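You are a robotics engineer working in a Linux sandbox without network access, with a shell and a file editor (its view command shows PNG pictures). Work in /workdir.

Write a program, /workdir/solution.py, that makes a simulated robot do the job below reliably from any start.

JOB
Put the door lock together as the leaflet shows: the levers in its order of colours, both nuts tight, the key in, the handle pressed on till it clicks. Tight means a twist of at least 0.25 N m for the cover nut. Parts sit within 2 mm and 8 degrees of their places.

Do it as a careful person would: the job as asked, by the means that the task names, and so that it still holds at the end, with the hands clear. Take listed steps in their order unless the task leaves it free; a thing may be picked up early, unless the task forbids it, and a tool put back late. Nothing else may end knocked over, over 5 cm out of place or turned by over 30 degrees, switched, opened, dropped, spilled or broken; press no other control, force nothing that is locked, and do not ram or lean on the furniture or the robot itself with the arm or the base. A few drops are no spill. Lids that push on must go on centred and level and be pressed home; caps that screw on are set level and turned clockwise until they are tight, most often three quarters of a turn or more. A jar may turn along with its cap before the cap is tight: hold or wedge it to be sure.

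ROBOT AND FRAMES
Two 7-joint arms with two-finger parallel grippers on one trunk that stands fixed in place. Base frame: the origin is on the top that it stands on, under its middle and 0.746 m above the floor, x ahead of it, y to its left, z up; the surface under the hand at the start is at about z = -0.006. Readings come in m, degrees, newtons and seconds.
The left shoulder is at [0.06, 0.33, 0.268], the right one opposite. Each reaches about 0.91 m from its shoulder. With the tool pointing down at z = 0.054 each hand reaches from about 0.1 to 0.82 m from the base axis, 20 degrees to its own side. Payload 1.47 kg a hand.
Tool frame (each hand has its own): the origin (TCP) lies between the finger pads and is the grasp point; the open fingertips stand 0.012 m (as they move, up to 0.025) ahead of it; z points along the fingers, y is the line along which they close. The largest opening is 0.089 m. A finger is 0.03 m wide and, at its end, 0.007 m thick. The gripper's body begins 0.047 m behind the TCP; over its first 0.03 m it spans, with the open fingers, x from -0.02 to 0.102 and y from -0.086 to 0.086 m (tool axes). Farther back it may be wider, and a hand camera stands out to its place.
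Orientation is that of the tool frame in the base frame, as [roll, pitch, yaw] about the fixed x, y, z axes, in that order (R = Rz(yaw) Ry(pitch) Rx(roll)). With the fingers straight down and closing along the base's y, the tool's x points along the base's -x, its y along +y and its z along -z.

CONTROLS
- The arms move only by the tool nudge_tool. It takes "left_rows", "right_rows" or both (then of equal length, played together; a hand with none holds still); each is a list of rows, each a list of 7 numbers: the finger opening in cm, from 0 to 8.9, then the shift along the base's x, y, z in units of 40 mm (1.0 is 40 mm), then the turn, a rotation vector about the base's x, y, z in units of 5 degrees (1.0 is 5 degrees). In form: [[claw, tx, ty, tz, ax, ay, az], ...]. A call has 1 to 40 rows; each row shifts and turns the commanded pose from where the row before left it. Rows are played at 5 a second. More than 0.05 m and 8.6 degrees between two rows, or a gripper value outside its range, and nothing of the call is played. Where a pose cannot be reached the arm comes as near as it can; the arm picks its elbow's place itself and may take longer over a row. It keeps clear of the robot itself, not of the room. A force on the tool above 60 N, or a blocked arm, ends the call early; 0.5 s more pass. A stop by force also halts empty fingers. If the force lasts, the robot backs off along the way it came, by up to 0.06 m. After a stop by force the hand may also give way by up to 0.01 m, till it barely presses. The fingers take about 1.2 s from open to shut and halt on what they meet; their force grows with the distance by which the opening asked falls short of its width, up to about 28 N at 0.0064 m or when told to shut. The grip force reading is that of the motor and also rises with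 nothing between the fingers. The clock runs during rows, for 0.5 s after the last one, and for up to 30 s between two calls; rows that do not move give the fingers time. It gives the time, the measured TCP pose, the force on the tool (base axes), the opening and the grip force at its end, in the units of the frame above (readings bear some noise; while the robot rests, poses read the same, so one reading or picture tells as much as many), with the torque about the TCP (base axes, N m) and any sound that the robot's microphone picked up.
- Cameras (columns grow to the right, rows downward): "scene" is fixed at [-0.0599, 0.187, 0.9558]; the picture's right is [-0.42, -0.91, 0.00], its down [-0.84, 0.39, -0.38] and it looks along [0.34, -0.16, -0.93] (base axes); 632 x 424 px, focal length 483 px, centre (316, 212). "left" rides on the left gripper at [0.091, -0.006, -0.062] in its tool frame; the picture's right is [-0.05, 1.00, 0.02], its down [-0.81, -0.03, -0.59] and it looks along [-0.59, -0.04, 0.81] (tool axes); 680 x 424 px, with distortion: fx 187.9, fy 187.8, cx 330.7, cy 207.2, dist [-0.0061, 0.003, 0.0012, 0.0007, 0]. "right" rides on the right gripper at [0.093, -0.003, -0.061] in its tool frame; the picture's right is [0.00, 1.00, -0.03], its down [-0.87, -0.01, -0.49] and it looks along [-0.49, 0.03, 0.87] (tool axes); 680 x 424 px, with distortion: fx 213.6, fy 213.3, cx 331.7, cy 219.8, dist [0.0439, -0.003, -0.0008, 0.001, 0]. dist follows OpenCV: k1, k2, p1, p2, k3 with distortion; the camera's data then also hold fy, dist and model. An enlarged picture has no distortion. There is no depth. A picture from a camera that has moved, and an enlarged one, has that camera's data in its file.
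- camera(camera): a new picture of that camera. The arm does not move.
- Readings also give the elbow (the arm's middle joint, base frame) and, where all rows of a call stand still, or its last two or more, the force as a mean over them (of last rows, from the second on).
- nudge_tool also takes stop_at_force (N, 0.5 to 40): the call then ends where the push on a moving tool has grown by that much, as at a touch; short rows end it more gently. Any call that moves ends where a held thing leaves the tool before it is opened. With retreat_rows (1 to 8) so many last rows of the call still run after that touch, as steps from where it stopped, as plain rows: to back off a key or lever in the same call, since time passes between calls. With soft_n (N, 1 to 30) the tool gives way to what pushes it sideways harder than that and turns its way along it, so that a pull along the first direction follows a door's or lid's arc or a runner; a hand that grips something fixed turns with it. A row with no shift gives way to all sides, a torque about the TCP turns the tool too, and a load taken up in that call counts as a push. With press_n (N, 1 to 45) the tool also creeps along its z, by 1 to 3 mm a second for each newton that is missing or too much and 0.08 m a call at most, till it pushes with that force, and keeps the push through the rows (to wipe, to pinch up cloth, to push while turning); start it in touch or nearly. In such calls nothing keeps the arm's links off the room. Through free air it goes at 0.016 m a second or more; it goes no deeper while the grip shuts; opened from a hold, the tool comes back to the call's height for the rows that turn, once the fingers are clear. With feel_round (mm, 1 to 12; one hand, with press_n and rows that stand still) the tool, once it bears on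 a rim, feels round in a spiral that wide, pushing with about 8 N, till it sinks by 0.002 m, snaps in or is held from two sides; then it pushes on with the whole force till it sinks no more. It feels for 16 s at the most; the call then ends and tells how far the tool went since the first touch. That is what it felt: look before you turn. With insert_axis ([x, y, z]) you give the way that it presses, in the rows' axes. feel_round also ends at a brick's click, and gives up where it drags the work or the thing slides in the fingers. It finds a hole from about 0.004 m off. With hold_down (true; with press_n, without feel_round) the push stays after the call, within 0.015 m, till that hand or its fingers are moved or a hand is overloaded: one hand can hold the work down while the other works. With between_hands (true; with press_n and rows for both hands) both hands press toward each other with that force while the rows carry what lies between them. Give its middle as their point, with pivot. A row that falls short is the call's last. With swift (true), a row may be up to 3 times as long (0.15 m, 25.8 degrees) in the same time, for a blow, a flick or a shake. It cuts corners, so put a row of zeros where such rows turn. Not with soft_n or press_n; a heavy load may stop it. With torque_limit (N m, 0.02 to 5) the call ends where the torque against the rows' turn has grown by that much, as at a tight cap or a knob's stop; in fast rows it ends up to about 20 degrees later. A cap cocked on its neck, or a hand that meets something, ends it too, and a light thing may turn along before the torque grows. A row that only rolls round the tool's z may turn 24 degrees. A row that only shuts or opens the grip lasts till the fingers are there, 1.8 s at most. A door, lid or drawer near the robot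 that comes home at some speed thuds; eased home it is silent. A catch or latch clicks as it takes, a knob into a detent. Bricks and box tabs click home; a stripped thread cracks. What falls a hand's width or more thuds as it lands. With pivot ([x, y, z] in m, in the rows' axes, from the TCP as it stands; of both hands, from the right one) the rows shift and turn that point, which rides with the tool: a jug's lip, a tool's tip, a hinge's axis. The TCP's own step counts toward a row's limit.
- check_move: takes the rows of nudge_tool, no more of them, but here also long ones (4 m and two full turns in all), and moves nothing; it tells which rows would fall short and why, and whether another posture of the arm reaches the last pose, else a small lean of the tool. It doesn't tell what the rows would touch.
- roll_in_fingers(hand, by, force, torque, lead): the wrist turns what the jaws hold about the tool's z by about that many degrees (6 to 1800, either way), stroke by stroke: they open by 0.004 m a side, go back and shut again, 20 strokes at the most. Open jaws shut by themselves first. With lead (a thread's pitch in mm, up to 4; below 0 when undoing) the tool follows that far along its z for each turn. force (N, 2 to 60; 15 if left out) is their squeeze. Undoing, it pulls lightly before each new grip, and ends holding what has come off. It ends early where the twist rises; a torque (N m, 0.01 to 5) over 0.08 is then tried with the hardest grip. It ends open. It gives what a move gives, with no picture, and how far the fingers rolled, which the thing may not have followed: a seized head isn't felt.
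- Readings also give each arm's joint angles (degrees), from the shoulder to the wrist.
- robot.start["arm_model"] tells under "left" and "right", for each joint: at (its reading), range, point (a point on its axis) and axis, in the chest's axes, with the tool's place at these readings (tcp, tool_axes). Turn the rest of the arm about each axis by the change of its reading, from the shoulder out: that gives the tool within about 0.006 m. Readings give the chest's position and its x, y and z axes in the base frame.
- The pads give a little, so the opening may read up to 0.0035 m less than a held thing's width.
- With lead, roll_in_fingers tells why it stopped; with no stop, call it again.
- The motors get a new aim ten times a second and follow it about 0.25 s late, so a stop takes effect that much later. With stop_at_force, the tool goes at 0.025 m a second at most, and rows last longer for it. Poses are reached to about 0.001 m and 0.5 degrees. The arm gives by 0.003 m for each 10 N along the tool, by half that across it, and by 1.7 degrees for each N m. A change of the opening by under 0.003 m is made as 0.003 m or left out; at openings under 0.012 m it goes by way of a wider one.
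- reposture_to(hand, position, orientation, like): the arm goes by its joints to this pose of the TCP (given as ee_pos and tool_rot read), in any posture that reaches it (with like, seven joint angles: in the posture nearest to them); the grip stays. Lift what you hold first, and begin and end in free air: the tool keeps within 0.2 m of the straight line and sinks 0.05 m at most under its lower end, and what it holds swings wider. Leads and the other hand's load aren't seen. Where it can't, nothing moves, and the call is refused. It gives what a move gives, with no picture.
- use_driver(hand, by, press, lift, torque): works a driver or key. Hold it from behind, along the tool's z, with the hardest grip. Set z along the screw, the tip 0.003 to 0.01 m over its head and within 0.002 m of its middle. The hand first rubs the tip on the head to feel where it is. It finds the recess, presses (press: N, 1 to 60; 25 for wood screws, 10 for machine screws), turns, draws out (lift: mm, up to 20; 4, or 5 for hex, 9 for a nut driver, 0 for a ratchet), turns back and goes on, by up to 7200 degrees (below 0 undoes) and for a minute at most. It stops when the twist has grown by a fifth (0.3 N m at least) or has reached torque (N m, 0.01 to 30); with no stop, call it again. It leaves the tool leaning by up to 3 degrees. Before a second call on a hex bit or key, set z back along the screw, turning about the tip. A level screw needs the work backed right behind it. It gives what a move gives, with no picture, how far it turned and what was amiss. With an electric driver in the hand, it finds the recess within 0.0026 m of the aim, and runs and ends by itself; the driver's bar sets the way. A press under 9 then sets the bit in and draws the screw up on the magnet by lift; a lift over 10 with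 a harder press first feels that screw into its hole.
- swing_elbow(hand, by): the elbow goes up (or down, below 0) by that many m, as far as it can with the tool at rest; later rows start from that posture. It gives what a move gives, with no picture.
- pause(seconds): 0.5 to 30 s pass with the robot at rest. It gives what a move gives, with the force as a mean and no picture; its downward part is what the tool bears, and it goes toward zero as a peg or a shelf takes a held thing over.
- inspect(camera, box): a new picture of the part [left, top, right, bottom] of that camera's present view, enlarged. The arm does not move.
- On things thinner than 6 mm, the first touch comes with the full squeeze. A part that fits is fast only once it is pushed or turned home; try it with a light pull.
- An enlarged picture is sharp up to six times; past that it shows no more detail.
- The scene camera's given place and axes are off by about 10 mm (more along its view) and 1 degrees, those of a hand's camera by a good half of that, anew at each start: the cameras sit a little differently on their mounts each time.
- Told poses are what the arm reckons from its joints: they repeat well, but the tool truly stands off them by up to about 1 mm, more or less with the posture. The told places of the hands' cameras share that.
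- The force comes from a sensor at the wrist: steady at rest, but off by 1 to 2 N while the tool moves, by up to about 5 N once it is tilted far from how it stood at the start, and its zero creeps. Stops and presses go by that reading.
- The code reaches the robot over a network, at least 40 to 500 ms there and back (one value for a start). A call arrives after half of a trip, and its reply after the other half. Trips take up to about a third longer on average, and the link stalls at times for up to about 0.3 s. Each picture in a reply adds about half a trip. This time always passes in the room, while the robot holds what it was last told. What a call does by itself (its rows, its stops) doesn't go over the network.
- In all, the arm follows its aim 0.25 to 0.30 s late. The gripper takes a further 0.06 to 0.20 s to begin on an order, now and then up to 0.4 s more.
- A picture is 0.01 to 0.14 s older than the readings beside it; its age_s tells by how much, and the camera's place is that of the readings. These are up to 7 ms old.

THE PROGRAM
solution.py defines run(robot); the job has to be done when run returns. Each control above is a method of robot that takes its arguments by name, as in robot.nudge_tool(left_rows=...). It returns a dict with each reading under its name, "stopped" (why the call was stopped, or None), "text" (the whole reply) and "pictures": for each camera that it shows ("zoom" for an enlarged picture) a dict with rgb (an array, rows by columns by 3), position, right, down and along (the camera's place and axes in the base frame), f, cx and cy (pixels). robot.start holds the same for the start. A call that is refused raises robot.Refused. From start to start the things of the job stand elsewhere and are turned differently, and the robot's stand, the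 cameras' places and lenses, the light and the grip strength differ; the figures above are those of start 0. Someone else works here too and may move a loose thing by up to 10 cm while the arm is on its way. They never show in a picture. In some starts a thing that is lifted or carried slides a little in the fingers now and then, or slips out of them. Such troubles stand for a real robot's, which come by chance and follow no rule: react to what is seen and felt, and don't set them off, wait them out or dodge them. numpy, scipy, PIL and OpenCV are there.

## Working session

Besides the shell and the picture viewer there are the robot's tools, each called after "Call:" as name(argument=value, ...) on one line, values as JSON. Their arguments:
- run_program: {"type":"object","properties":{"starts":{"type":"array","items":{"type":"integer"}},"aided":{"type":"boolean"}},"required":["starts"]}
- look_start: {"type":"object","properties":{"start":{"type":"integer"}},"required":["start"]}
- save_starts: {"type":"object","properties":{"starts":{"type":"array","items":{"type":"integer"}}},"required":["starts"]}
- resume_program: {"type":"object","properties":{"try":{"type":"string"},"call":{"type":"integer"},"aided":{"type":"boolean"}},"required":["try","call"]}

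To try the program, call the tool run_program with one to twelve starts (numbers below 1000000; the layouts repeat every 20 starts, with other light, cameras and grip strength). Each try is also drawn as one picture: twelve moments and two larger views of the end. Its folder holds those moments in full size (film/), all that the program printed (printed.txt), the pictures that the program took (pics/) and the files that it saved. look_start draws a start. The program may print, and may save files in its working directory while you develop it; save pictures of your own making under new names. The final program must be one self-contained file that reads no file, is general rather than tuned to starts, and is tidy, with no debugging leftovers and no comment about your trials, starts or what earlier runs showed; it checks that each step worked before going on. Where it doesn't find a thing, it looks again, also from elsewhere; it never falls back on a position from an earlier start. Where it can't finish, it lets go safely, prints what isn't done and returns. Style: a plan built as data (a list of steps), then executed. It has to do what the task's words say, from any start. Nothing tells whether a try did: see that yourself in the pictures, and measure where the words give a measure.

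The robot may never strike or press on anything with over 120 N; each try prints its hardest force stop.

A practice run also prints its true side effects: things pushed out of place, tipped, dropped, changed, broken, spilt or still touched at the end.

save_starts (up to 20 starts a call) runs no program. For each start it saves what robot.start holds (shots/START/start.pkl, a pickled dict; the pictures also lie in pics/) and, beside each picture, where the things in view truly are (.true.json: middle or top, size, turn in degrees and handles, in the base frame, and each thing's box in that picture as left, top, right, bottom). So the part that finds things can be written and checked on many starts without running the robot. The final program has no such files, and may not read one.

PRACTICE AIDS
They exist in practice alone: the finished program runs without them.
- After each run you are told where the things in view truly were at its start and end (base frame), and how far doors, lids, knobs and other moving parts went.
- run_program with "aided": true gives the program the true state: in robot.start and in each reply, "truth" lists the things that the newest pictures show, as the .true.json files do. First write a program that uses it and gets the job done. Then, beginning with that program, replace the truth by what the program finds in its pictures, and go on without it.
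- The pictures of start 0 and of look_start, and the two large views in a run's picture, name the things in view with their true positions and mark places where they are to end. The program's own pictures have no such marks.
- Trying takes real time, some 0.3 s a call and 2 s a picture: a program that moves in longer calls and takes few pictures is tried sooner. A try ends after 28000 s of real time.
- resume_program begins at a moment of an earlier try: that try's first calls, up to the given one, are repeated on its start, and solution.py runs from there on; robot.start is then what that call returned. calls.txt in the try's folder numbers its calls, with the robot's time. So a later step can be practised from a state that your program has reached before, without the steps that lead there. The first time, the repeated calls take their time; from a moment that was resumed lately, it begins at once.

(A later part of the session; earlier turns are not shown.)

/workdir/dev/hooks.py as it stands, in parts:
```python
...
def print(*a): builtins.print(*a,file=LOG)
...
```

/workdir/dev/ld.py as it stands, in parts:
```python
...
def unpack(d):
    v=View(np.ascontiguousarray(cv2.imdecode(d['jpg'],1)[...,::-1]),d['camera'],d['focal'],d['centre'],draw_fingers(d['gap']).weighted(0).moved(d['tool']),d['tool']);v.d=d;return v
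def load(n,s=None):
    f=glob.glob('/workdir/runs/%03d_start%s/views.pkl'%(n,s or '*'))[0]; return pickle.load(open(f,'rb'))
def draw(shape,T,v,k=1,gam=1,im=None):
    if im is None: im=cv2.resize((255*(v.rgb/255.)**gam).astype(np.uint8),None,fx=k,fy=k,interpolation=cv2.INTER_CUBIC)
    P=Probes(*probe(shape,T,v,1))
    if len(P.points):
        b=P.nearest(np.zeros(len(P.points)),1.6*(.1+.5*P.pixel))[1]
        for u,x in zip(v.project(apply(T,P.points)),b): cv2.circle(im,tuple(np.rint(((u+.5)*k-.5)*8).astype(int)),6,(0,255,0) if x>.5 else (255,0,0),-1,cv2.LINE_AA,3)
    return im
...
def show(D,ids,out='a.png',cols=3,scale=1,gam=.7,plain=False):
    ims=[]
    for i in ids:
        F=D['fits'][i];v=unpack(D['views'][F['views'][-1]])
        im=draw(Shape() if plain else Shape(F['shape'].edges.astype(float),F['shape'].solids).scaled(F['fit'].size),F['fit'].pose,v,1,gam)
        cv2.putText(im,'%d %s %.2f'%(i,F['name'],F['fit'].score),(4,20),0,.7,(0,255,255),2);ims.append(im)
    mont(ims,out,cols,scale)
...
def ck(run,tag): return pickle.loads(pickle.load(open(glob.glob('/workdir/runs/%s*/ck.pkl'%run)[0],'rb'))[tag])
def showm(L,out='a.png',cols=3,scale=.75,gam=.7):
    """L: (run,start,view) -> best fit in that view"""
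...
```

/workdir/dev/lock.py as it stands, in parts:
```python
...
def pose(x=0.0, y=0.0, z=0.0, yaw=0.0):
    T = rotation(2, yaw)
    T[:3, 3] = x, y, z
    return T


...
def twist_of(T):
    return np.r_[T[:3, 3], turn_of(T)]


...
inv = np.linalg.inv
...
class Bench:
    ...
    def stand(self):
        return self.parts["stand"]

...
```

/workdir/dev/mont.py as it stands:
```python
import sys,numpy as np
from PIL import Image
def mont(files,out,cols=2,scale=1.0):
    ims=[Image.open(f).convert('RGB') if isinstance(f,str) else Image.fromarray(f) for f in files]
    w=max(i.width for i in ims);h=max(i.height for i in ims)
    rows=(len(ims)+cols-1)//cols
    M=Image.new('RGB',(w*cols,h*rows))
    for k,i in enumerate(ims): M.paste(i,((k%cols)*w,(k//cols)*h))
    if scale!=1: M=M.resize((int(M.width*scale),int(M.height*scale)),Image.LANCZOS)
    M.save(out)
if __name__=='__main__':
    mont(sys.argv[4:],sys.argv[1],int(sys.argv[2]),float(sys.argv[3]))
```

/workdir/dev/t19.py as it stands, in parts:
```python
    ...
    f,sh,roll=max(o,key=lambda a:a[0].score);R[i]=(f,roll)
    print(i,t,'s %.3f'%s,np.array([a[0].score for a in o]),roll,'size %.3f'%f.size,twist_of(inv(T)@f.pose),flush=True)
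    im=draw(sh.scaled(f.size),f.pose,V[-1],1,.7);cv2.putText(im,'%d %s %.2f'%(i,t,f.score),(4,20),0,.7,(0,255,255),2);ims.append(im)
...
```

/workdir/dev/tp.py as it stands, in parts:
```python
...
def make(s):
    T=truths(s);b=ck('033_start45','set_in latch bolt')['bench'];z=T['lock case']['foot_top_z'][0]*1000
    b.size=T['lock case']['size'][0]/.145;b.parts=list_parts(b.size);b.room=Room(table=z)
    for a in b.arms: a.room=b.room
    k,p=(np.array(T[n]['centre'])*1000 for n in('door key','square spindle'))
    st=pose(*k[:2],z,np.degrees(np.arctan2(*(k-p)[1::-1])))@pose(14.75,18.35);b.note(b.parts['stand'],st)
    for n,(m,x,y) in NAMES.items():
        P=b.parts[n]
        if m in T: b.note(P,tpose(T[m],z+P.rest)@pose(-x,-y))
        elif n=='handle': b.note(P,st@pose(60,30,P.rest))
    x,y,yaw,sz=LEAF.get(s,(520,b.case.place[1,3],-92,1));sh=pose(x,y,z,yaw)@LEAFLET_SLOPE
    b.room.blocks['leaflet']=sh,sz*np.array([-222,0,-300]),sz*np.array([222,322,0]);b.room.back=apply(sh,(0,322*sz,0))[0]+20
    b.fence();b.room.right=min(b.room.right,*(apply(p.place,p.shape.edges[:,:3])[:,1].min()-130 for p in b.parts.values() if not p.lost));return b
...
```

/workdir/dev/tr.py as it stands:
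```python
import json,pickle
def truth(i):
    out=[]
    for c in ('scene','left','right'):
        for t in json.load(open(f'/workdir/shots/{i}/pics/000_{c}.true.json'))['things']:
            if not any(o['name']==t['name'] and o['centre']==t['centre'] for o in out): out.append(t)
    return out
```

View /workdir/dev/a.png

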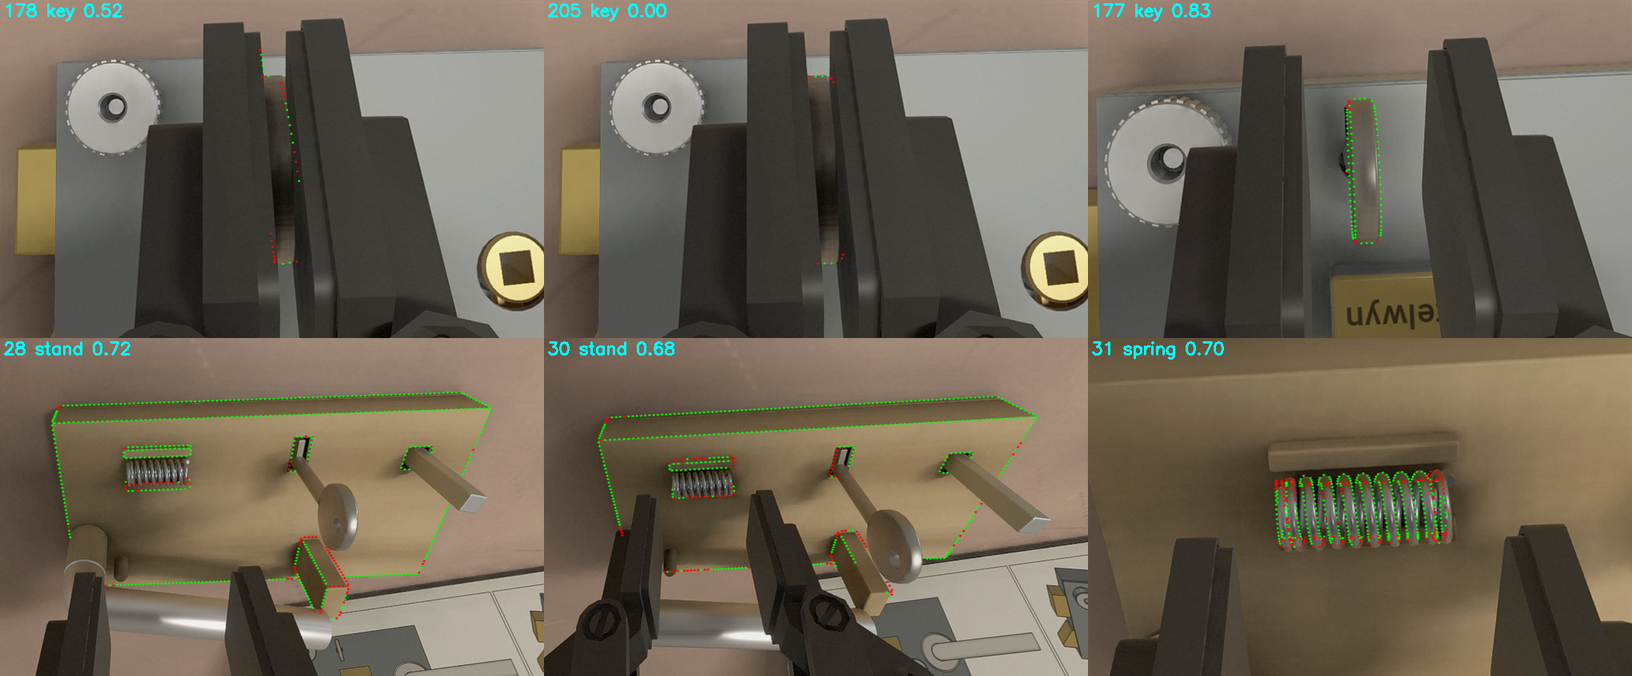

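```bash
cd /workdir/dev && export OMP_NUM_THREADS=1 && python - <<'P'
from ld import *
ims=[]
for r,s in ((46,107),(46,116),(46,101),(46,103),(46,104),(45,100),(45,108),(45,115),(44,78)):
    D=load(r,s)
    b=ck('%03d_start%d'%(r,s),'set_in latch bolt')['bench']
    T=inv(b.stand.place)@b.parts['handle'].place
    print(s,'handle on stand',twist_of(T)/np.r_[[b.size]*3,1,1,1], 'size %.3f'%b.size)
    F=[F for F in D['fits'] if F['name']=='stand'][0]
    v=unpack(D['views'][F['views'][-1]]); im=draw(b.parts['handle'].shape,F['fit'].pose@T,v,1,.7)
    cv2.putText(im,str(s),(4,20),0,.7,(0,255,255),2);ims.append(im)
mont(ims,'a.png',3,.8)
P
```

```text
107 handle on stand [ 82.56  20.51  20.56  -0.03   0.04 -12.63] size 0.993
116 handle on stand [ 52.02  13.97  19.87  -0.03   0.02 -11.03] size 0.990
101 handle on stand [53.93 42.47 20.32 -0.04  0.06 -4.98] size 1.004
103 handle on stand [ 67.38   9.33  20.18  -0.02  -0.01 -13.04] size 1.002
104 handle on stand [68.29 35.08 19.93 -0.   -0.01  0.08] size 1.015
100 handle on stand [44.81 38.37 20.14  0.04 -0.02  3.  ] size 1.031
108 handle on stand [50.81 28.84 19.75 -0.04  0.03  3.1 ] size 1.027
115 handle on stand [68.41 35.14 19.9   0.01 -0.02  0.05] size 0.987
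78 handle on stand [48.18 27.71 19.93 -0.02  0.04 -8.24] size 0.997
```

View /workdir/dev/a.png

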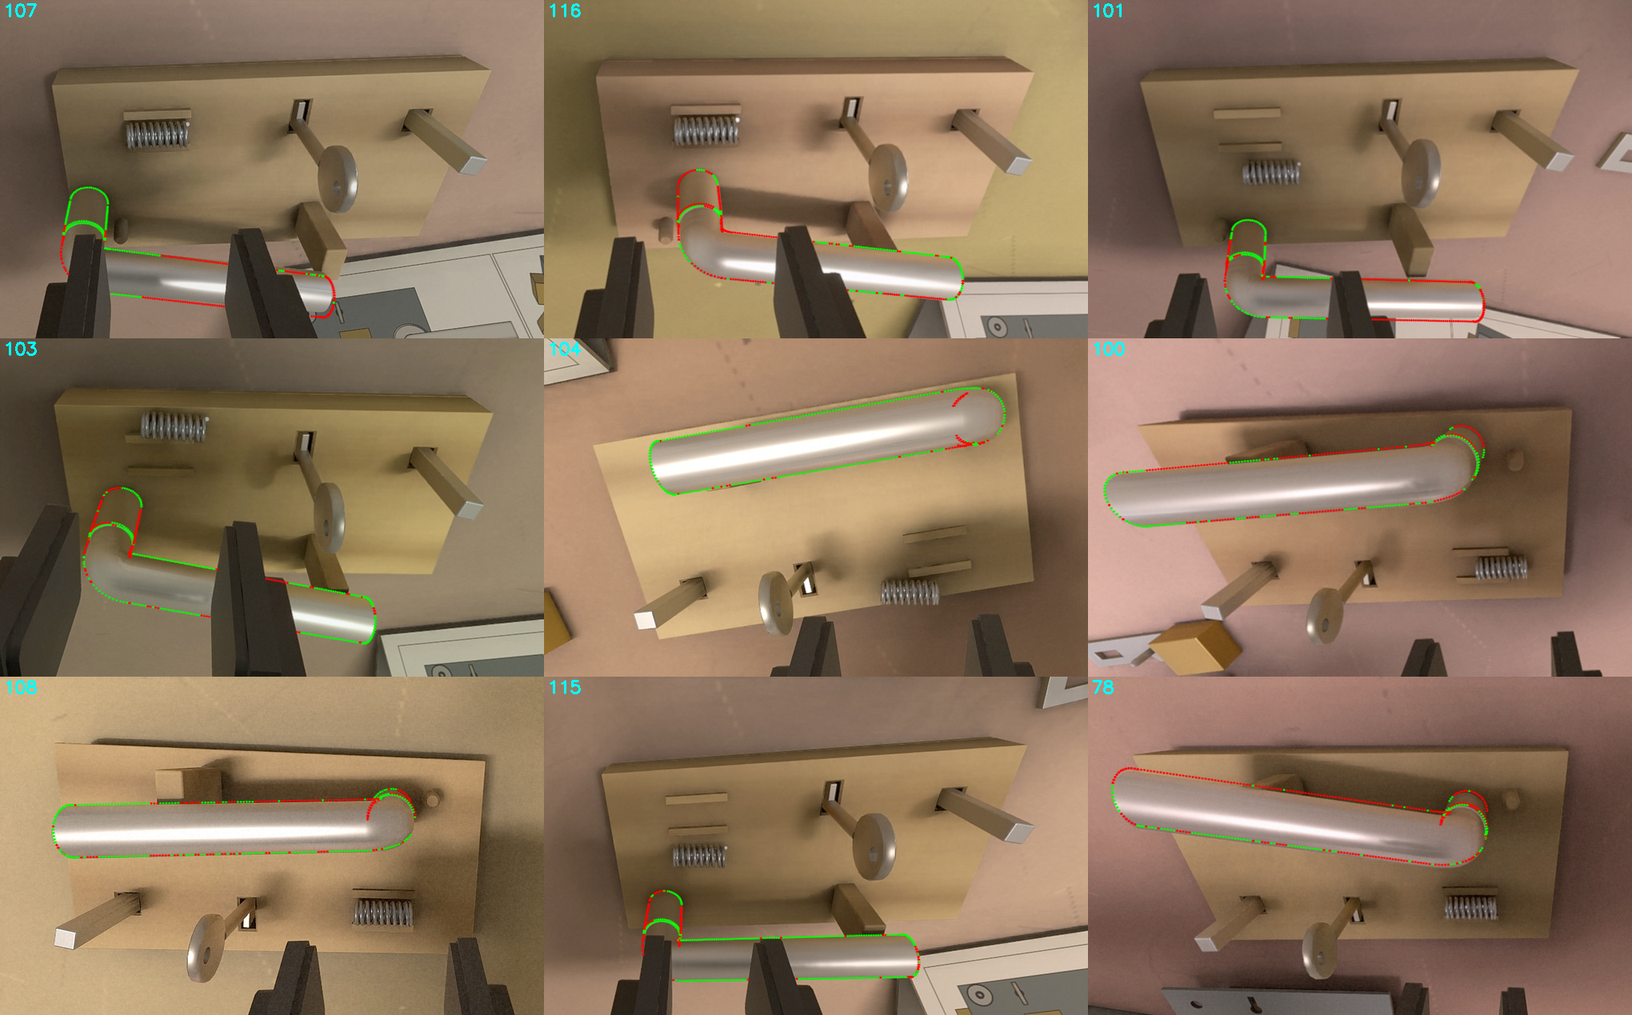

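```bash
cd /workdir && awk '/left the tool/{p=1} p' runs/046_start106/log.txt | grep -v -E "repos|nudge" | cut -c1-230 | head; awk '/== set_in first lever/{p=1} p' runs/046_start104/log.txt | grep -v -E "repos|nudge"| cut -c1-230 | head -30; cat src/45_search.py; cd dev;  export OMP_NUM_THREADS=1 && python - <<'P'
from ld import *
D=load(46,106); n=len(D['views']); print(n); D=load(46,104); F=[F for F in D['fits'] if F['name']=='first lever']; m=F[1]['views'][0]; print(m)
showm([(46,106,n-5),(46,106,n-2),(46,106,n-1),(46,104,m+1),(46,104,m+2),(46,104,m+3)],scale=.8)
P
```

```text
PRINT Setback: the right hand did not get there: stopped in row 6 (right hand): the held thing left the tool; the commanded pose is now the measured one.
   cand follower 0.74(487,211,20 y-12 t179) 0.74(488,210,36 y-12 t179) 0.72(488,210,44 y-11 t179) 0.70(488,211,28 y-11 t179) 0.70(487,209,3 y165 t0) 11s
      fit19 v47 follower: 0.69 seen 370 [ 1.42  0.98  2.18  0.24  0.06 -1.32] 0.7s CONFIRM
      fit20 v47 follower: 0.70 seen 356 [ 0.01  0.    0.11  0.44  0.09 -0.01] 0.7s CONFIRM
   LOOSE follower [-121.77  285.64   19.93 -151.19  -96.9    -0.13]
PRINT Stopped: no hand can bring the follower to its seat. Not done: put the follower in, put the spring in, tuck the spring down, put the dead bolt in, put the first lever in, put the second lever in, put the third lever in, put 
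== set_in first lever call 248 cpu 113
   choose right [42.  0.  0.  0.  0.  0.] lean 0 at [219. 216.  10.   0.   0. 103.]
      fit62 v101 first lever: 0.86 seen 205 [-0.13  0.6  -0.08  0.02 -0.05  0.18] 0.0s 
      fit63 v102 first lever: 0.86 seen 182 [-0.32 -0.52 -0.05  0.04 -0.07  0.07] 0.0s 
   #258 t404 r pause [209.4 256.7  53. ] g36.3 F [ 0.7 -0.4  0. ] {'seconds': 0.6} 
   #263 t414 r pause [209.9 255.9  76.7] g24.4 F [ 0.6 -0.1 -0.3] {'seconds': 0.6} 
PRINT Setback: the right hand did not get there: stopped in row 4 (right hand): the held thing left the tool; the commanded pose is now the measured one.
   cand first lever  3s
   cand first lever  3s
   cand first lever  3s
   cand first lever  3s
   cand first lever  3s
   cand first lever 0.31(275,244,11 y-117 t0) 4s
      fit64 v129 first lever: 0.20 seen 646 [ 0.37  0.65 -0.87 -0.    0.01  1.96] 0.9s CONFIRM
      fit65 v129 first lever: 0.21 seen 675 [ 0.08  0.16 -0.77 -0.08  1.67  0.6 ] 0.9s CONFIRM
PRINT Stopped: the first lever is nowhere to be found. Not done: put the first lever in, put the second lever in, put the third lever in, put the fourth lever in, put the spacer on, put the cover on, put the first nut on, tighten 
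# ---------------------------------------------------------------- searching pictures for a shape

class Chart:
    """Pictures redrawn as seen from straight above, at any height, to search for things that lie level."""
    DIRECTIONS = 12

    def __init__(self, views, low, high, cell=1.25):
        self.views, self.low, self.cell, self.pitch = views, np.array(low[:2], float), cell, 2.4 * cell
        self.cells = ((np.array(high[:2]) - self.low) / self.cell).astype(int)
        self.layers = {}

    def picture(self, z):
        """The plane at height z, two pixels a cell, each from the view that sees it best, and that view's number."""
        size, step = tuple(2 * self.cells), self.cell / 2
        x, y = (np.linspace(a, a + n * self.cell, n // 4) for a, n in zip(self.low, self.cells))
        points = np.stack([*np.meshgrid(x, y), np.full((len(y), len(x)), z)], -1).reshape(-1, 3)
        merit = np.array([view.merit(points) for view in self.views])
        source = np.where(merit.max(0) > 0, merit.argmax(0), 255).astype(np.uint8).reshape(len(y), -1)
        source = cv2.resize(source, size, interpolation=cv2.INTER_NEAREST)
        plane = np.array([[step, 0, self.low[0] - step / 2], [0, step, self.low[1] - step / 2], [0, 0, z], [0, 0, 1]])
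        tone = np.zeros((*source.shape, 3), np.float32)
        for k, view in enumerate(self.views):
            lens = np.array([[view.focal, 0, view.centre[0], 0], [0, view.focal, view.centre[1], 0], [0, 0, 1, 0]])
            blur = max(0.5 * step * view.focal / abs(view.camera[2, 3] - z), 0.1)
            warped = cv2.warpPerspective(cv2.GaussianBlur(view.tone, (0, 0), blur), lens @ inv(view.camera) @ plane,
                                         size, flags=cv2.INTER_LINEAR | cv2.WARP_INVERSE_MAP,
                                         borderMode=cv2.BORDER_REPLICATE)
            cv2.copyTo(warped, np.uint8(source == k), tone)
        return tone, source

    def layer(self, level):
        """For each direction, how surely an edge that runs that way lies at each cell."""
        if level not in self.layers:
            tone, source = self.picture(level * self.pitch)
            gx, gy = (cv2.Sobel(tone, -1, k, 1 - k, scale=1 / 8) for k in (1, 0))
            c, s = (cv2.blur(v @ np.ones(3, np.float32), (3, 3)) for v in (gy * gy - gx * gx, -2 * gx * gy))
            power = np.hypot(c, s) + 1e-12
            strength = power / (power + 0.016 ** 2 + 0.15 * cv2.dilate(power, np.ones((5, 5))))
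            strength[cv2.morphologyEx(source, cv2.MORPH_GRADIENT, np.ones((5, 5))) > 0] = 0
            maps = []
            for a in np.arange(self.DIRECTIONS, dtype=np.float32) * np.float32(2 * np.pi / self.DIRECTIONS):
                aligned = np.clip(2.5 * (c * np.cos(a) + s * np.sin(a)) / power - 1.4, 0, 1)
                fine = cv2.dilate(np.uint8(255 * strength * aligned), np.ones((3, 3)))
                maps.append(cv2.resize(fine, tuple(self.cells), interpolation=cv2.INTER_AREA))
            self.layers[level] = np.uint8(np.clip(maps - 0.5 * np.mean(maps, axis=0, dtype=np.float32), 0, 255))
        return self.layers[level]

    def search(self, shape, z, yaws, count, allowed=None):
        """The likeliest poses of a shape at height z, within a range of yaws, whose middle is at an allowed place."""
        span = yaws[1] - yaws[0]
        p, t, w = shape.outline(np.array([0.0, 0.0, 1e5]))
        pick = np.searchsorted(np.cumsum(w), (np.arange(90) + 0.5) * w.sum() / 90)
        middle = np.r_[(p.min(0) + p.max(0))[:2] / 2, 0]
        p, t = p[pick] - middle, t[pick]
        reach = int(norm(p[:, :2]).max() / self.cell) + 2
        levels = np.rint((p[:, 2] + z) / self.pitch).astype(int)
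        layers = {k: np.pad(self.layer(k), ((0, 0), (reach, reach), (reach, reach))) for k in set(levels)}
        nx, ny = self.cells
        best, best_yaw = np.zeros((ny, nx), np.uint16), np.zeros((ny, nx), np.float32)
        for yaw in np.linspace(*yaws, int(np.radians(span) * reach / 1.6) + 1, endpoint=False):
            shifts = np.rint(apply(pose(yaw=yaw), p)[:, :2] / self.cell).astype(int) + reach
            ways = np.rint((np.degrees(np.arctan2(t[:, 1], t[:, 0])) + yaw) * self.DIRECTIONS / 180).astype(int)
            score = np.zeros_like(best)
            for (i, j), level, way in zip(shifts, levels, ways % self.DIRECTIONS):
                score += layers[level][way, j:j + ny, i:i + nx]
            best_yaw[score > best] = yaw
            np.maximum(best, score, out=best)
        if allowed:
            spots = self.low + self.cell * np.mgrid[:nx:4, :ny:4].T
            best *= cv2.resize(np.uint8(allowed(np.insert(spots, 2, z, axis=-1))), (nx, ny))
        found = []
        for _ in range(count):
            j, i = np.unravel_index(best.argmax(), best.shape)
            spot = pose(*(self.low + self.cell * np.array([i, j])), z, best_yaw[j, i])
            found += [spot @ pose(yaw=flip) @ pose(*-middle) for flip in (0, 180) if flip < span or not flip]
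            cv2.circle(best, (int(i), int(j)), 7, 0, -1)
        return found

    def candidates(self, shape, z, yaws=(0, 360), count=6, allowed=None, height_slack=0.7, stretch=1e-6):
        """Searches for a shape, and rates each find by the pictures from the two places that see it best."""
        stations = [list(group) for _, group in itertools.groupby(self.views, lambda view: view.station)]
        slack, found = (2, 2, height_slack, 0.1, 0.1, 4), []
        for guess in self.search(shape, z, yaws, count, allowed):
            points = apply(guess, shape.sample(30))
            merit = np.array([np.max([view.merit(points) for view in views], axis=0).mean() for views in stations])
            best = np.argsort(-merit)[:2]
            fits = [fit(shape, guess, stations[k], slack, 2.4 * self.cell, stretch) for k in best]
            found.append(replace(fits[0], score=np.average([f.score for f in fits], weights=merit[best] ** 3 + 1e-9)))
        return sorted(found, key=lambda f: -f.score)
48
102
```

View /workdir/dev/a.png

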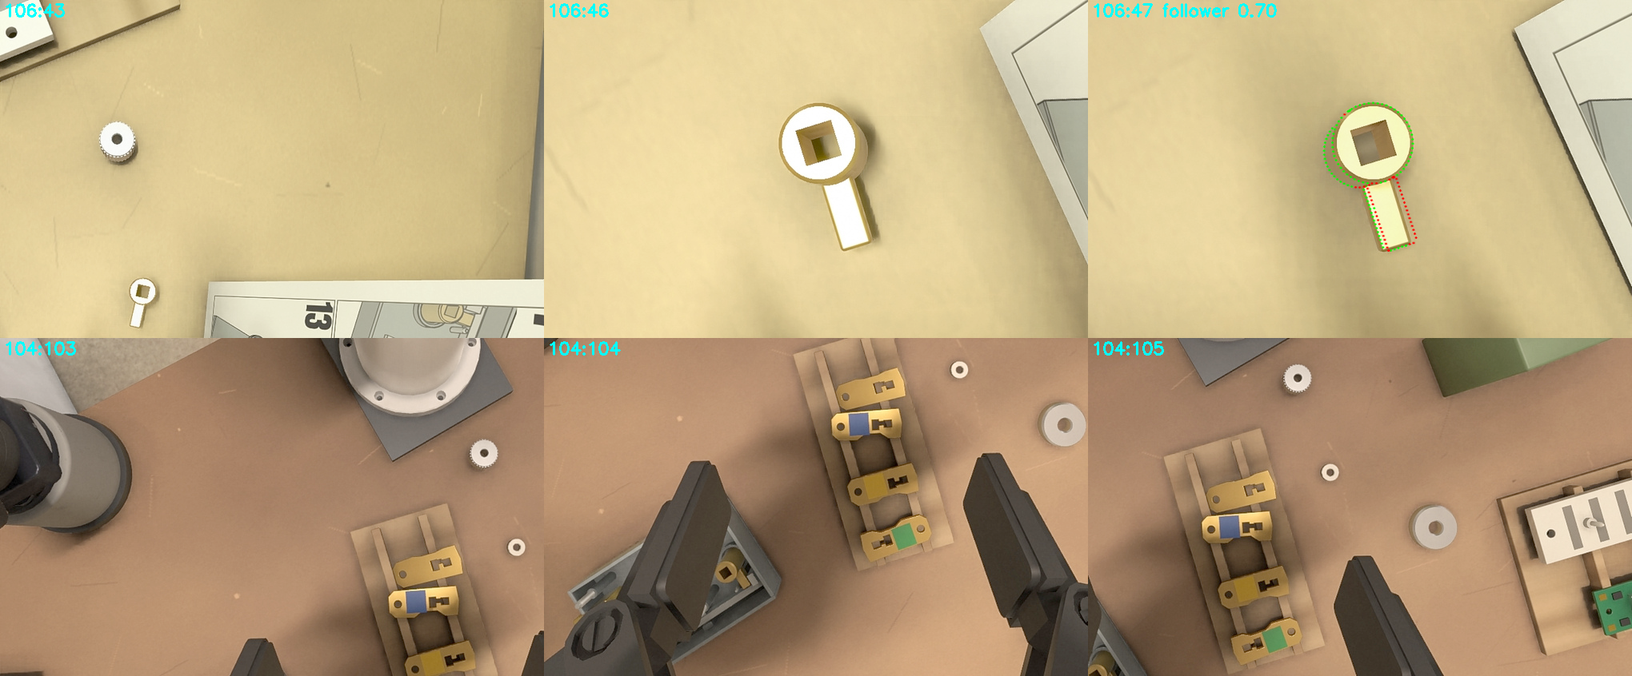

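```bash
cd /workdir
awk '/== tighten second nut/{p=1} p' runs/046_start101/log.txt | grep -v -E "repos" | grep -E "second nut|torque|PRINT|press_n|case:" | sed -e "s/{'torque_limit': /{/" -e 's/; the commanded.*//' | cut -c1-170 | head -50; echo; awk '/== set_in cover/{p=1} /== set_in first nut/{p=0} p' runs/046_start101/log.txt | grep -E "pause|cover|choose" | cut -c1-130 | head -24; awk '/== press_home/{p=1} p' runs/046_start103/log.txt | grep -E "press_n|TOUCH|PRINT" | cut -c1-150
```

```text
== tighten second nut call 812 cpu 231
      fit180 v256 case: 0.48 seen 573 [ 0.91 -1.85 -0.18 -0.02 -0.02  0.19] 3.2s 
      fit181 v257 second nut: 0.64 seen 157 [-0.16 -0.04  1.87 -0.02 -0.12 -0.07] 0.2s 
      fit182 v258 case: 0.51 seen 538 [ 0.23  0.53 -0.69  0.01 -0.02 -0.26] 0.1s 
      fit183 v259 second nut: 0.68 seen 147 [-0.17 -0.09 -0.02 -0.12 -0.23 -0.06] 0.2s 
   #824 t1298 r nudge [365.   54.2  41.8] g0.0 F [-3.8 -3.7 23.6] {'press_n': 25, 'insert_axis': [0, 0, -1], 'hold_down': True} 
      fit184 v260 case: 0.54 seen 486 [-2.98  1.48 -0.54  0.   -0.05  0.25] 0.1s 
      fit185 v261 second nut: 0.72 seen 137 [-0.08 -0.06  0.04 -0.04 -0.13 -0.1 ] 0.2s 
   #829 t1304 l nudge [250.3 -29.4  57.2] g22.7 F [-0.4  3.2  1.6] {0.25} 
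   #833 t1311 l nudge [250.1 -29.2  58.1] g22.7 F [0.2 1.6 0.8] {0.25} 
   #837 t1318 l nudge [250.  -29.   57.8] g22.7 F [-0.3  2.5  1.4] {0.25} 
   #841 t1325 l nudge [250.6 -28.9  57.7] g22.7 F [1.7 2.5 1.2] {0.25} 
      fit186 v262 case: 0.50 seen 312 [-0.04 -0.99  0.51 -0.01  0.03  1.19] 4.3s 
      fit187 v263 second nut: 0.70 seen 135 [-0.09  0.47 -0.7  -0.1  -0.82 -0.04] 0.3s 
   #848 t1337 l nudge [249.7 -28.9  58.3] g22.7 F [0.1 4.6 2. ] {0.25} 
   #852 t1344 l nudge [249.  -28.5  57.5] g22.7 F [-2.6  3.8  1.2] {0.25} 
   #856 t1351 l nudge [249.9 -28.6  58.3] g23.0 F [1.1 5.6 2.6] {0.25} 
   #860 t1358 l nudge [250.  -28.5  58.6] g23.0 F [0.4 4.6 2.8] {0.25} 
      fit188 v264 case: 0.49 seen 315 [-0.38  0.86  0.17  0.    0.04 -0.12] 4.4s 
      fit189 v265 second nut: 0.71 seen 136 [-0.07  0.32 -0.99 -0.15 -0.65  0.33] 0.2s 
   #867 t1371 l nudge [250.6 -28.8  58.4] g23.0 F [0.6 5.3 2.8] {0.25} 
   #871 t1378 l nudge [250.4 -28.6  57.5] g23.0 F [ 0.5  3.4 -0.5] {0.25} 
   #875 t1385 l nudge [250.2 -28.5  58.7] g23.0 F [-1.8  3.7  3.4] {0.25} 
   #879 t1392 l nudge [250.2 -28.7  58.8] g23.0 F [-1.   3.   3.2] {0.25} 
      fit190 v266 case: 0.49 seen 309 [-0.88  1.33 -0.37  0.03  0.06 -0.57] 4.6s 
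      fit191 v267 second nut: 0.77 seen 143 [-0.03  0.02 -1.19  0.02 -0.25 -0.41] 0.0s 
   #886 t1404 l nudge [251.8 -29.   57.2] g23.0 F [-1.   2.2 -0.3] {0.25} 
   #890 t1411 l nudge [251.5 -28.6  57.9] g23.0 F [-1.5  2.4  1.7] {0.25} 
   #894 t1418 l nudge [252.  -28.9  57.8] g23.0 F [-0.9  2.1  1.1] {0.25} 
   #898 t1425 l nudge [252.1 -28.9  57.6] g23.0 F [1.2 3.5 1. ] {0.25} 
      fit192 v268 case: 0.53 seen 303 [-0.4   0.73 -0.1   0.02  0.02 -0.11] 0.2s 
      fit193 v269 second nut: 0.78 seen 144 [-0.02 -0.11 -1.2   0.01 -0.21  0.05] 0.0s 
   #905 t1433 l nudge [252.2 -29.1  57.6] g23.0 F [-0.2  0.3 -0.1] {0.25} 
   #909 t1439 l nudge [252.7 -29.1  57.9] g23.0 F [-0.1 -0.7 -0.6] {0.25} 
   #913 t1445 l nudge [252.  -28.8  57.8] g23.0 F [-1.1  1.4  0.8] {0.25} 
   #917 t1451 l nudge [252.5 -28.8  57.8] g23.0 F [-0.8  1.8  1.7] {0.25} 
      fit194 v270 case: 0.53 seen 303 [-0.09  0.04  0.06  0.01  0.01 -0.06] 0.2s 
      fit195 v271 second nut: 0.78 seen 144 [-0.01 -0.01 -0.97 -0.02 -0.19  0.06] 0.0s 
   #924 t1459 l nudge [252.4 -28.8  57.7] g23.0 F [ 0.2 -0.1 -0.3] {0.25} 
   #928 t1466 l nudge [252.9 -28.9  57.7] g23.0 F [ 3.4 -1.  -0.2] {0.25} 
   #932 t1472 l nudge [252.3 -28.9  57.8] g23.0 F [-0.8  1.5  0.8] {0.25} 
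   #936 t1478 l nudge [252.1 -28.8  57.6] g23.0 F [-0.8  2.5  1.3] {0.25} 
      fit196 v272 case: 0.53 seen 310 [-0.23  0.13  0.12  0.02  0.01 -0.12] 0.2s 
      fit197 v273 second nut: 0.79 seen 145 [-0.02 -0.06 -1.01 -0.03 -0.19  0.2 ] 0.0s 
   #943 t1487 l nudge [253.1 -28.9  58. ] g23.0 F [-0.1 -0.4  0.2] {0.25} 
   #947 t1493 l nudge [252.7 -28.7  57.8] g23.0 F [-0.3 -0.1 -0.2] {0.25} 
   #951 t1500 l nudge [252.6 -28.6  57.7] g23.0 F [ 0.4 -0.7  0.3] {0.25} 
   #955 t1506 l nudge [252.5 -29.1  57.9] g22.7 F [ 0.6 -0.3  0.3] {0.25} stopped in row 3 (left hand): the torque grew by the amount asked
      fit198 v274 case: 0.54 seen 297 [-0.02 -0.13 -0.05  0.01 -0.01  0.  ] 0.2s 
      fit199 v275 second nut: 0.80 seen 146 [-0.02 -0.08 -0.82  0.01 -0.17 -0.09] 0.1s 

== set_in cover call 381 cpu 121
   choose left [ 4. -6.  4.  0.  0.  0.] lean 15 at [ 206. -293.   10.   -0.    0.    4.]
      fit107 v158 cover: 0.80 seen 355 [ 0.3   0.76 -0.73 -0.08 -0.27  0.05] 0.1s 
      fit108 v159 cover: 0.77 seen 305 [-0.48 -0.08 -0.28 -0.01 -0.    0.05] 0.1s 
   #390 t572 l pause [ 206.6 -298.4   62.5] g26.2 F [ 0.  -0.2  0.1] {'seconds': 0.6} 
   #395 t579 l pause [ 206.1 -297.5   83.2] g15.7 F [ 0.   1.4 -6.2] {'seconds': 0.6} 
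PRINT Setback: the cover is caught.
   cand cover 0.91(206,-291,8 y4 t0) 0.90(206,-291,7 y4 t0) 0.51(206,-291,11 y-175 t179) 0.50(206,-291,11 y4 t179) 0.49(207,-291,1
      fit109 v166 cover: 0.85 seen 1074 [-0.03  0.22 -0.9  -0.06  0.04 -0.03] 0.1s CONFIRM
      fit110 v166 cover: 0.85 seen 1074 [ 0.    0.   -0.01 -0.03  0.01 -0.  ] 0.1s CONFIRM
   LOOSE cover [316.39  -4.08  -8.97  -0.09  -0.27 111.3 ]
   choose left [ 4. -6.  4.  0.  0.  0.] lean 28 at [ 206. -291.    8.   -0.    0.    5.]
      fit111 v167 cover: 0.83 seen 344 [ 0.07 -0.03  1.22  0.02 -0.25 -0.1 ] 0.1s 
      fit112 v168 cover: 0.77 seen 292 [-0.06 -0.12 -0.07 -0.03 -0.03  0.09] 0.1s 
   #421 t630 l pause [ 212.1 -296.5   63.2] g25.9 F [ 0.1 -0.2 -0.1] {'seconds': 0.6} 
   #426 t638 l pause [ 212.3 -296.6   85.8] g15.7 F [ 0.2 -0.1 -5.2] {'seconds': 0.6} 
      fit113 v169 cover: 0.24 seen 218 [-0.77 -0.03  0.49  0.24  0.03  0.15] 2.1s 
PRINT Setback: the cover sits askew in the fingers.
   cand cover 0.91(206,-291,8 y4 t0) 0.89(206,-291,7 y4 t0) 0.51(206,-291,11 y-175 t179) 0.50(206,-291,11 y4 t179) 0.47(208,-290,1
      fit114 v176 cover: 0.87 seen 1074 [-0.02  0.38 -0.86 -0.06  0.   -0.01] 0.1s CONFIRM
      fit115 v176 cover: 0.87 seen 1074 [-0.    0.   -0.01 -0.03  0.    0.  ] 0.1s CONFIRM
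   LOOSE cover [315.78  -3.79  -8.88  -0.06  -0.3  110.45]
   choose right [ 8. -3.  4.  0.  0. 90.] lean 0 at [ 206. -291.    8.   -0.    0.    4.]
      fit116 v177 cover: 0.83 seen 369 [-1.   -0.18  0.19  0.34  0.16 -0.07] 0.1s 
   #836 t1514 l nudge [308.   67.9 114.9] g0.0 F [ 0.  -0.5  0.5] {'stop_at_force': 3} stopped in row 17 (left hand) TOUCH
   #837 t1518 l nudge [310.6  66.6 113.2] g0.0 F [ 0.3  1.4 14.4] {'press_n': 15, 'insert_axis': [0, 0, -1]} 
   #838 t1522 l nudge [313.1  64.4 112.7] g0.0 F [-1.8  2.5 30.7] {'press_n': 30, 'insert_axis': [0, 0, -1]} 
   #839 t1526 l nudge [315.5  62.  112.6] g0.0 F [-2.4  3.7 43.4] {'press_n': 45, 'insert_axis': [0, 0, -1]} 
PRINT Setback: the handle does not click.
   #849 t1544 l nudge [309.3  65.9 114.6] g0.0 F [-0.1 -0.4  0.7] {'stop_at_force': 3} stopped in row 17 (left hand) TOUCH
   #850 t1548 l nudge [311.4  64.5 113.6] g0.0 F [ 0.2  1.6 14.5] {'press_n': 15, 'insert_axis': [0, 0, -1]} 
   #851 t1552 l nudge [312.7  59.8 113.5] g0.0 F [-3.  -1.4 30.5] {'press_n': 30, 'insert_axis': [0, 0, -1]} heard: snap
PRINT The lock is together.
```

```bash
cd /workdir && awk '/fit199 v275/{p=1} p' runs/046_start101/log.txt | grep -v -E "repos" | grep -E "second nut|torque|PRINT|press_n|case:" | sed -e "s/{'torque_limit': /{/" -e 's/; the commanded.*//' -e 's/(left hand): the torque.*//'| cut -c1-120 | head -32; echo;  awk '/== tighten first nut/{p=1} /== tighten second nut/{p=0} p' runs/046_start101/log.txt | grep -E "case:|nut:|FITTED|==" | cut -c1-100; echo; for d in runs/04[4-6]*; do echo $d $(awk '/== set_in cover/{p=1} /== set_in first nut/{p=0} p' $d/log.txt | grep pause | sed 's/.*F \[//; s/\].*//' | awk '{print $3}' | tr '\n' ' '); done
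```

```text
      fit199 v275 second nut: 0.80 seen 146 [-0.02 -0.08 -0.82  0.01 -0.17 -0.09] 0.1s 
   #962 t1512 l nudge [252.8 -29.4  58. ] g23.0 F [ 0.5 -0.2  0.1] {0.25} stopped in row 2 
      fit200 v276 case: 0.57 seen 299 [ 0.11 -0.06 -0.02  0.01 -0.01  0.09] 0.2s 
      fit201 v277 second nut: 0.77 seen 145 [-0.03 -0.07  0.07 -0.03 -0.21  0.58] 0.1s 
   #969 t1518 l nudge [252.3 -29.5  57.9] g22.7 F [-0.4 -1.1  0.2] {0.25} stopped in row 3 
      fit202 v278 case: 0.59 seen 298 [-0.38  0.05 -0.13  0.03  0.01 -0.11] 0.2s 
      fit203 v279 second nut: 0.79 seen 146 [-0.02 -0.11  0.03 -0.01 -0.17  0.3 ] 0.1s 
   #976 t1524 l nudge [253.  -28.6  57.8] g23.0 F [ 0.5  0.7 -0.1] {0.25} stopped in row 2 
      fit204 v280 case: 0.59 seen 302 [0.16 0.06 0.27 0.   0.   0.16] 0.2s 
      fit205 v281 second nut: 0.79 seen 145 [-0.03 -0.11  0.11  0.03 -0.17 -0.26] 0.1s 
   #983 t1530 l nudge [252.3 -29.5  57.9] g22.7 F [ 0.   0.4 -0.1] {0.25} stopped in row 3 
      fit206 v282 case: 0.60 seen 300 [ 0.1  -0.03 -0.19  0.01  0.01 -0.02] 0.2s 
      fit207 v283 second nut: 0.79 seen 145 [-0.04 -0.03  0.05 -0.01 -0.21  0.05] 0.1s 
   #990 t1537 l nudge [252.5 -29.9  57.1] g23.0 F [-1.2 -1.2 -0.2] {0.25} stopped in row 2 
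PRINT Setback: the second nut does not come tight.
      fit208 v284 case: 0.52 seen 586 [ 3.82 -2.53  0.26 -0.01 -0.   -0.56] 0.2s 
      fit209 v285 second nut: 0.63 seen 161 [-0.2  -0.14  0.44  0.02 -0.1  -0.06] 0.3s 
      fit210 v286 case: 0.52 seen 526 [-0.15  0.15 -0.37 -0.   -0.02 -0.34] 0.2s 
      fit211 v287 second nut: 0.73 seen 145 [-0.13 -0.02 -0.08 -0.17 -0.23  0.09] 0.1s 
   #1009 t1577 r nudge [367.   53.5  44.9] g0.0 F [-5.3 -4.8 24.6] {'press_n': 25, 'insert_axis': [0, 0, -1], 'hold_down
      fit212 v288 case: 0.51 seen 482 [-1.98  0.92 -0.47  0.01 -0.03  0.15] 0.2s 
      fit213 v289 second nut: 0.72 seen 141 [-0.03  0.01 -0.03 -0.12 -0.17 -0.03] 0.4s 
   #1014 t1582 l nudge [251.  -30.6  56.6] g22.7 F [0.1 1.1 1.3] {0.25} stopped in row 3 
      fit214 v290 case: 0.57 seen 295 [-0.79  0.85  0.21  0.02  0.04  0.27] 0.2s 
      fit215 v291 second nut: 0.78 seen 138 [-0.03 -0.05 -0.08 -0.04 -0.22  0.29] 0.1s 
   #1021 t1589 l nudge [251.  -29.4  56.7] g22.7 F [-0.5 -1.5  0. ] {0.25} stopped in row 3 
      fit216 v292 case: 0.57 seen 300 [-0.29  0.08  0.15  0.03  0.03 -0.09] 0.2s 
      fit217 v293 second nut: 0.79 seen 144 [-0.03  0.01  0.02 -0.07 -0.2   0.58] 0.1s 
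   #1028 t1595 l nudge [251.4 -29.4  57. ] g23.0 F [-0.3 -1.   0.2] {0.25} stopped in row 2 
      fit218 v294 case: 0.59 seen 296 [-0.18  0.08  0.02  0.04  0.01 -0.02] 0.2s 
      fit219 v295 second nut: 0.78 seen 144 [-0.02 -0.06 -0.12 -0.07 -0.19  0.62] 0.1s 
   #1035 t1601 l nudge [252.  -29.3  56.9] g22.7 F [-0.5 -0.8  0.3] {0.25} stopped in row 3 

== tighten first nut call 605 cpu 213
      fit148 v224 case: 0.62 seen 666 [-0.63 -0.2   0.69  0.05  0.07 -0.02] 0.1s 
      fit149 v225 first nut: 0.73 seen 163 [-0.11 -0.22  0.68  0.09 -0.04 -0.03] 0.0s 
      fit150 v226 case: 0.61 seen 596 [-0.01  0.06 -0.12  0.04  0.06  0.02] 0.1s 
      fit151 v227 first nut: 0.75 seen 148 [-0.1  -0.22 -0.05  0.15  0.05  0.02] 0.0s 
      fit152 v228 case: 0.61 seen 557 [ 0.21 -0.01  0.04  0.04  0.03  0.03] 0.1s 
      fit153 v229 first nut: 0.75 seen 137 [-0.07 -0.17  0.08  0.13  0.09  0.36] 0.0s 
      fit154 v230 case: 0.51 seen 447 [ 0.24 -0.39 -1.12 -0.01  0.02 -0.07] 0.1s 
      fit155 v231 first nut: 0.73 seen 137 [-0.04  0.12 -0.57 -0.02  0.04  0.09] 0.0s 
      fit156 v232 case: 0.50 seen 444 [-0.16  0.36  0.18 -0.01  0.03  0.12] 0.1s 
      fit157 v233 first nut: 0.74 seen 137 [-0.01 -0.01 -0.94 -0.    0.02  0.12] 0.0s 
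      fit158 v234 case: 0.50 seen 437 [-0.13  0.02 -0.15 -0.    0.02  0.04] 0.1s 
      fit159 v235 first nut: 0.76 seen 138 [-0.01 -0.01 -1.    0.01  0.01  0.19] 0.0s 
      fit160 v236 case: 0.51 seen 434 [-0.35 -0.67 -0.3  -0.01  0.02  0.04] 0.1s 
      fit161 v237 first nut: 0.76 seen 137 [-0.1   0.46 -0.42 -0.15  0.1  -0.06] 0.2s 
      fit162 v238 case: 0.49 seen 433 [ 0.01  0.52  0.19 -0.01  0.02  0.14] 3.0s 
      fit163 v239 first nut: 0.76 seen 138 [-0.02  0.04 -1.3  -0.01 -0.    0.04] 0.0s 
      fit164 v240 case: 0.49 seen 435 [ 0.06 -0.22 -0.12  0.    0.02  0.07] 3.0s 
      fit165 v241 first nut: 0.77 seen 139 [-0.06  0.21 -0.97 -0.03 -0.01  0.24] 0.0s 
      fit166 v242 case: 0.51 seen 437 [ 0.13  0.23  0.05 -0.01  0.01  0.06] 0.1s 
      fit167 v243 first nut: 0.77 seen 140 [-0.02  0.01 -0.64  0.03  0.    0.28] 0.0s 
      fit168 v244 case: 0.55 seen 441 [-0.01 -0.08  0.14 -0.02  0.01  0.01] 0.1s 
      fit169 v245 first nut: 0.78 seen 140 [-0.    0.01 -0.14 -0.   -0.01 -0.37] 0.0s 
      fit170 v246 case: 0.60 seen 673 [-0.8   0.74  0.23  0.03  0.01  0.14] 0.1s 
== set_in second nut call 785 cpu 228
      fit171 v247 second nut: 0.62 seen 176 [ 0.9   0.14  0.17  0.01  0.01 -0.05] 0.4s 
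      fit172 v248 second nut: 0.73 seen 154 [-0.92 -0.12 -0.17 -0.01 -0.03  0.13] 0.0s 
      fit173 v249 second nut: 0.73 seen 146 [ 0.78  0.06 -0.21 -0.01 -0.18  0.02] 0.0s 
      fit174 v250 second nut: 0.70 seen 146 [-0.02 -0.   -0.03 -0.    0.07  0.05] 0.9s 
      fit175 v251 case: 0.56 seen 483 [ 0.99  0.51  1.09  0.01 -0.03  0.08] 0.1s 
      fit176 v252 second nut: 0.74 seen 146 [-0.06  0.01 -0.04  0.02  0.02  0.03] 0.0s 
      fit177 v253 case: 0.54 seen 412 [-0.16 -0.   -0.1   0.01 -0.03 -0.15] 0.1s 
      fit178 v254 case: 0.58 seen 473 [ 0.04  0.36  0.4   0.   -0.03  0.15] 0.1s 
      fit179 v255 second nut: 0.76 seen 163 [-0.82  0.57  0.02 -0.05  0.02  0.24] 0.0s 
   FITTED second nut [-0.82  0.56  0.02 -0.05  0.02  0.24]

runs/044_start78 0.4 -2.3 -2.1
runs/044_start80
runs/044_start88
runs/044_start95
runs/045_start100 0.1 -5.4 -5.5
runs/045_start108 -0.4 -3.6 -4.3
runs/045_start115 0.5 -2.2 -2.1
runs/046_start101 0.1 -6.2 -0.1 -5.2 -0.7 -9.5 -0.1 -2.5 -0.3 -4.7 0.4 -2.8 -2.7
runs/046_start103 0.2 -1.4 -1.2
runs/046_start104
runs/046_start106
runs/046_start107 -0.2 -1.7 -1.6
runs/046_start116 1.2 -0.8 -0.8
```

```bash
cd /workdir/dev;  export OMP_NUM_THREADS=1 && python - <<'P'
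from ld import *
D=load(46,101)
ids=[i for i,F in enumerate(D['fits']) if F['name']=='cover' and F['fit'].score<.45]; print(ids)
show(D,ids[:3]+[180,199,201],scale=.8)
P
```

```text
[113, 122, 127]
```

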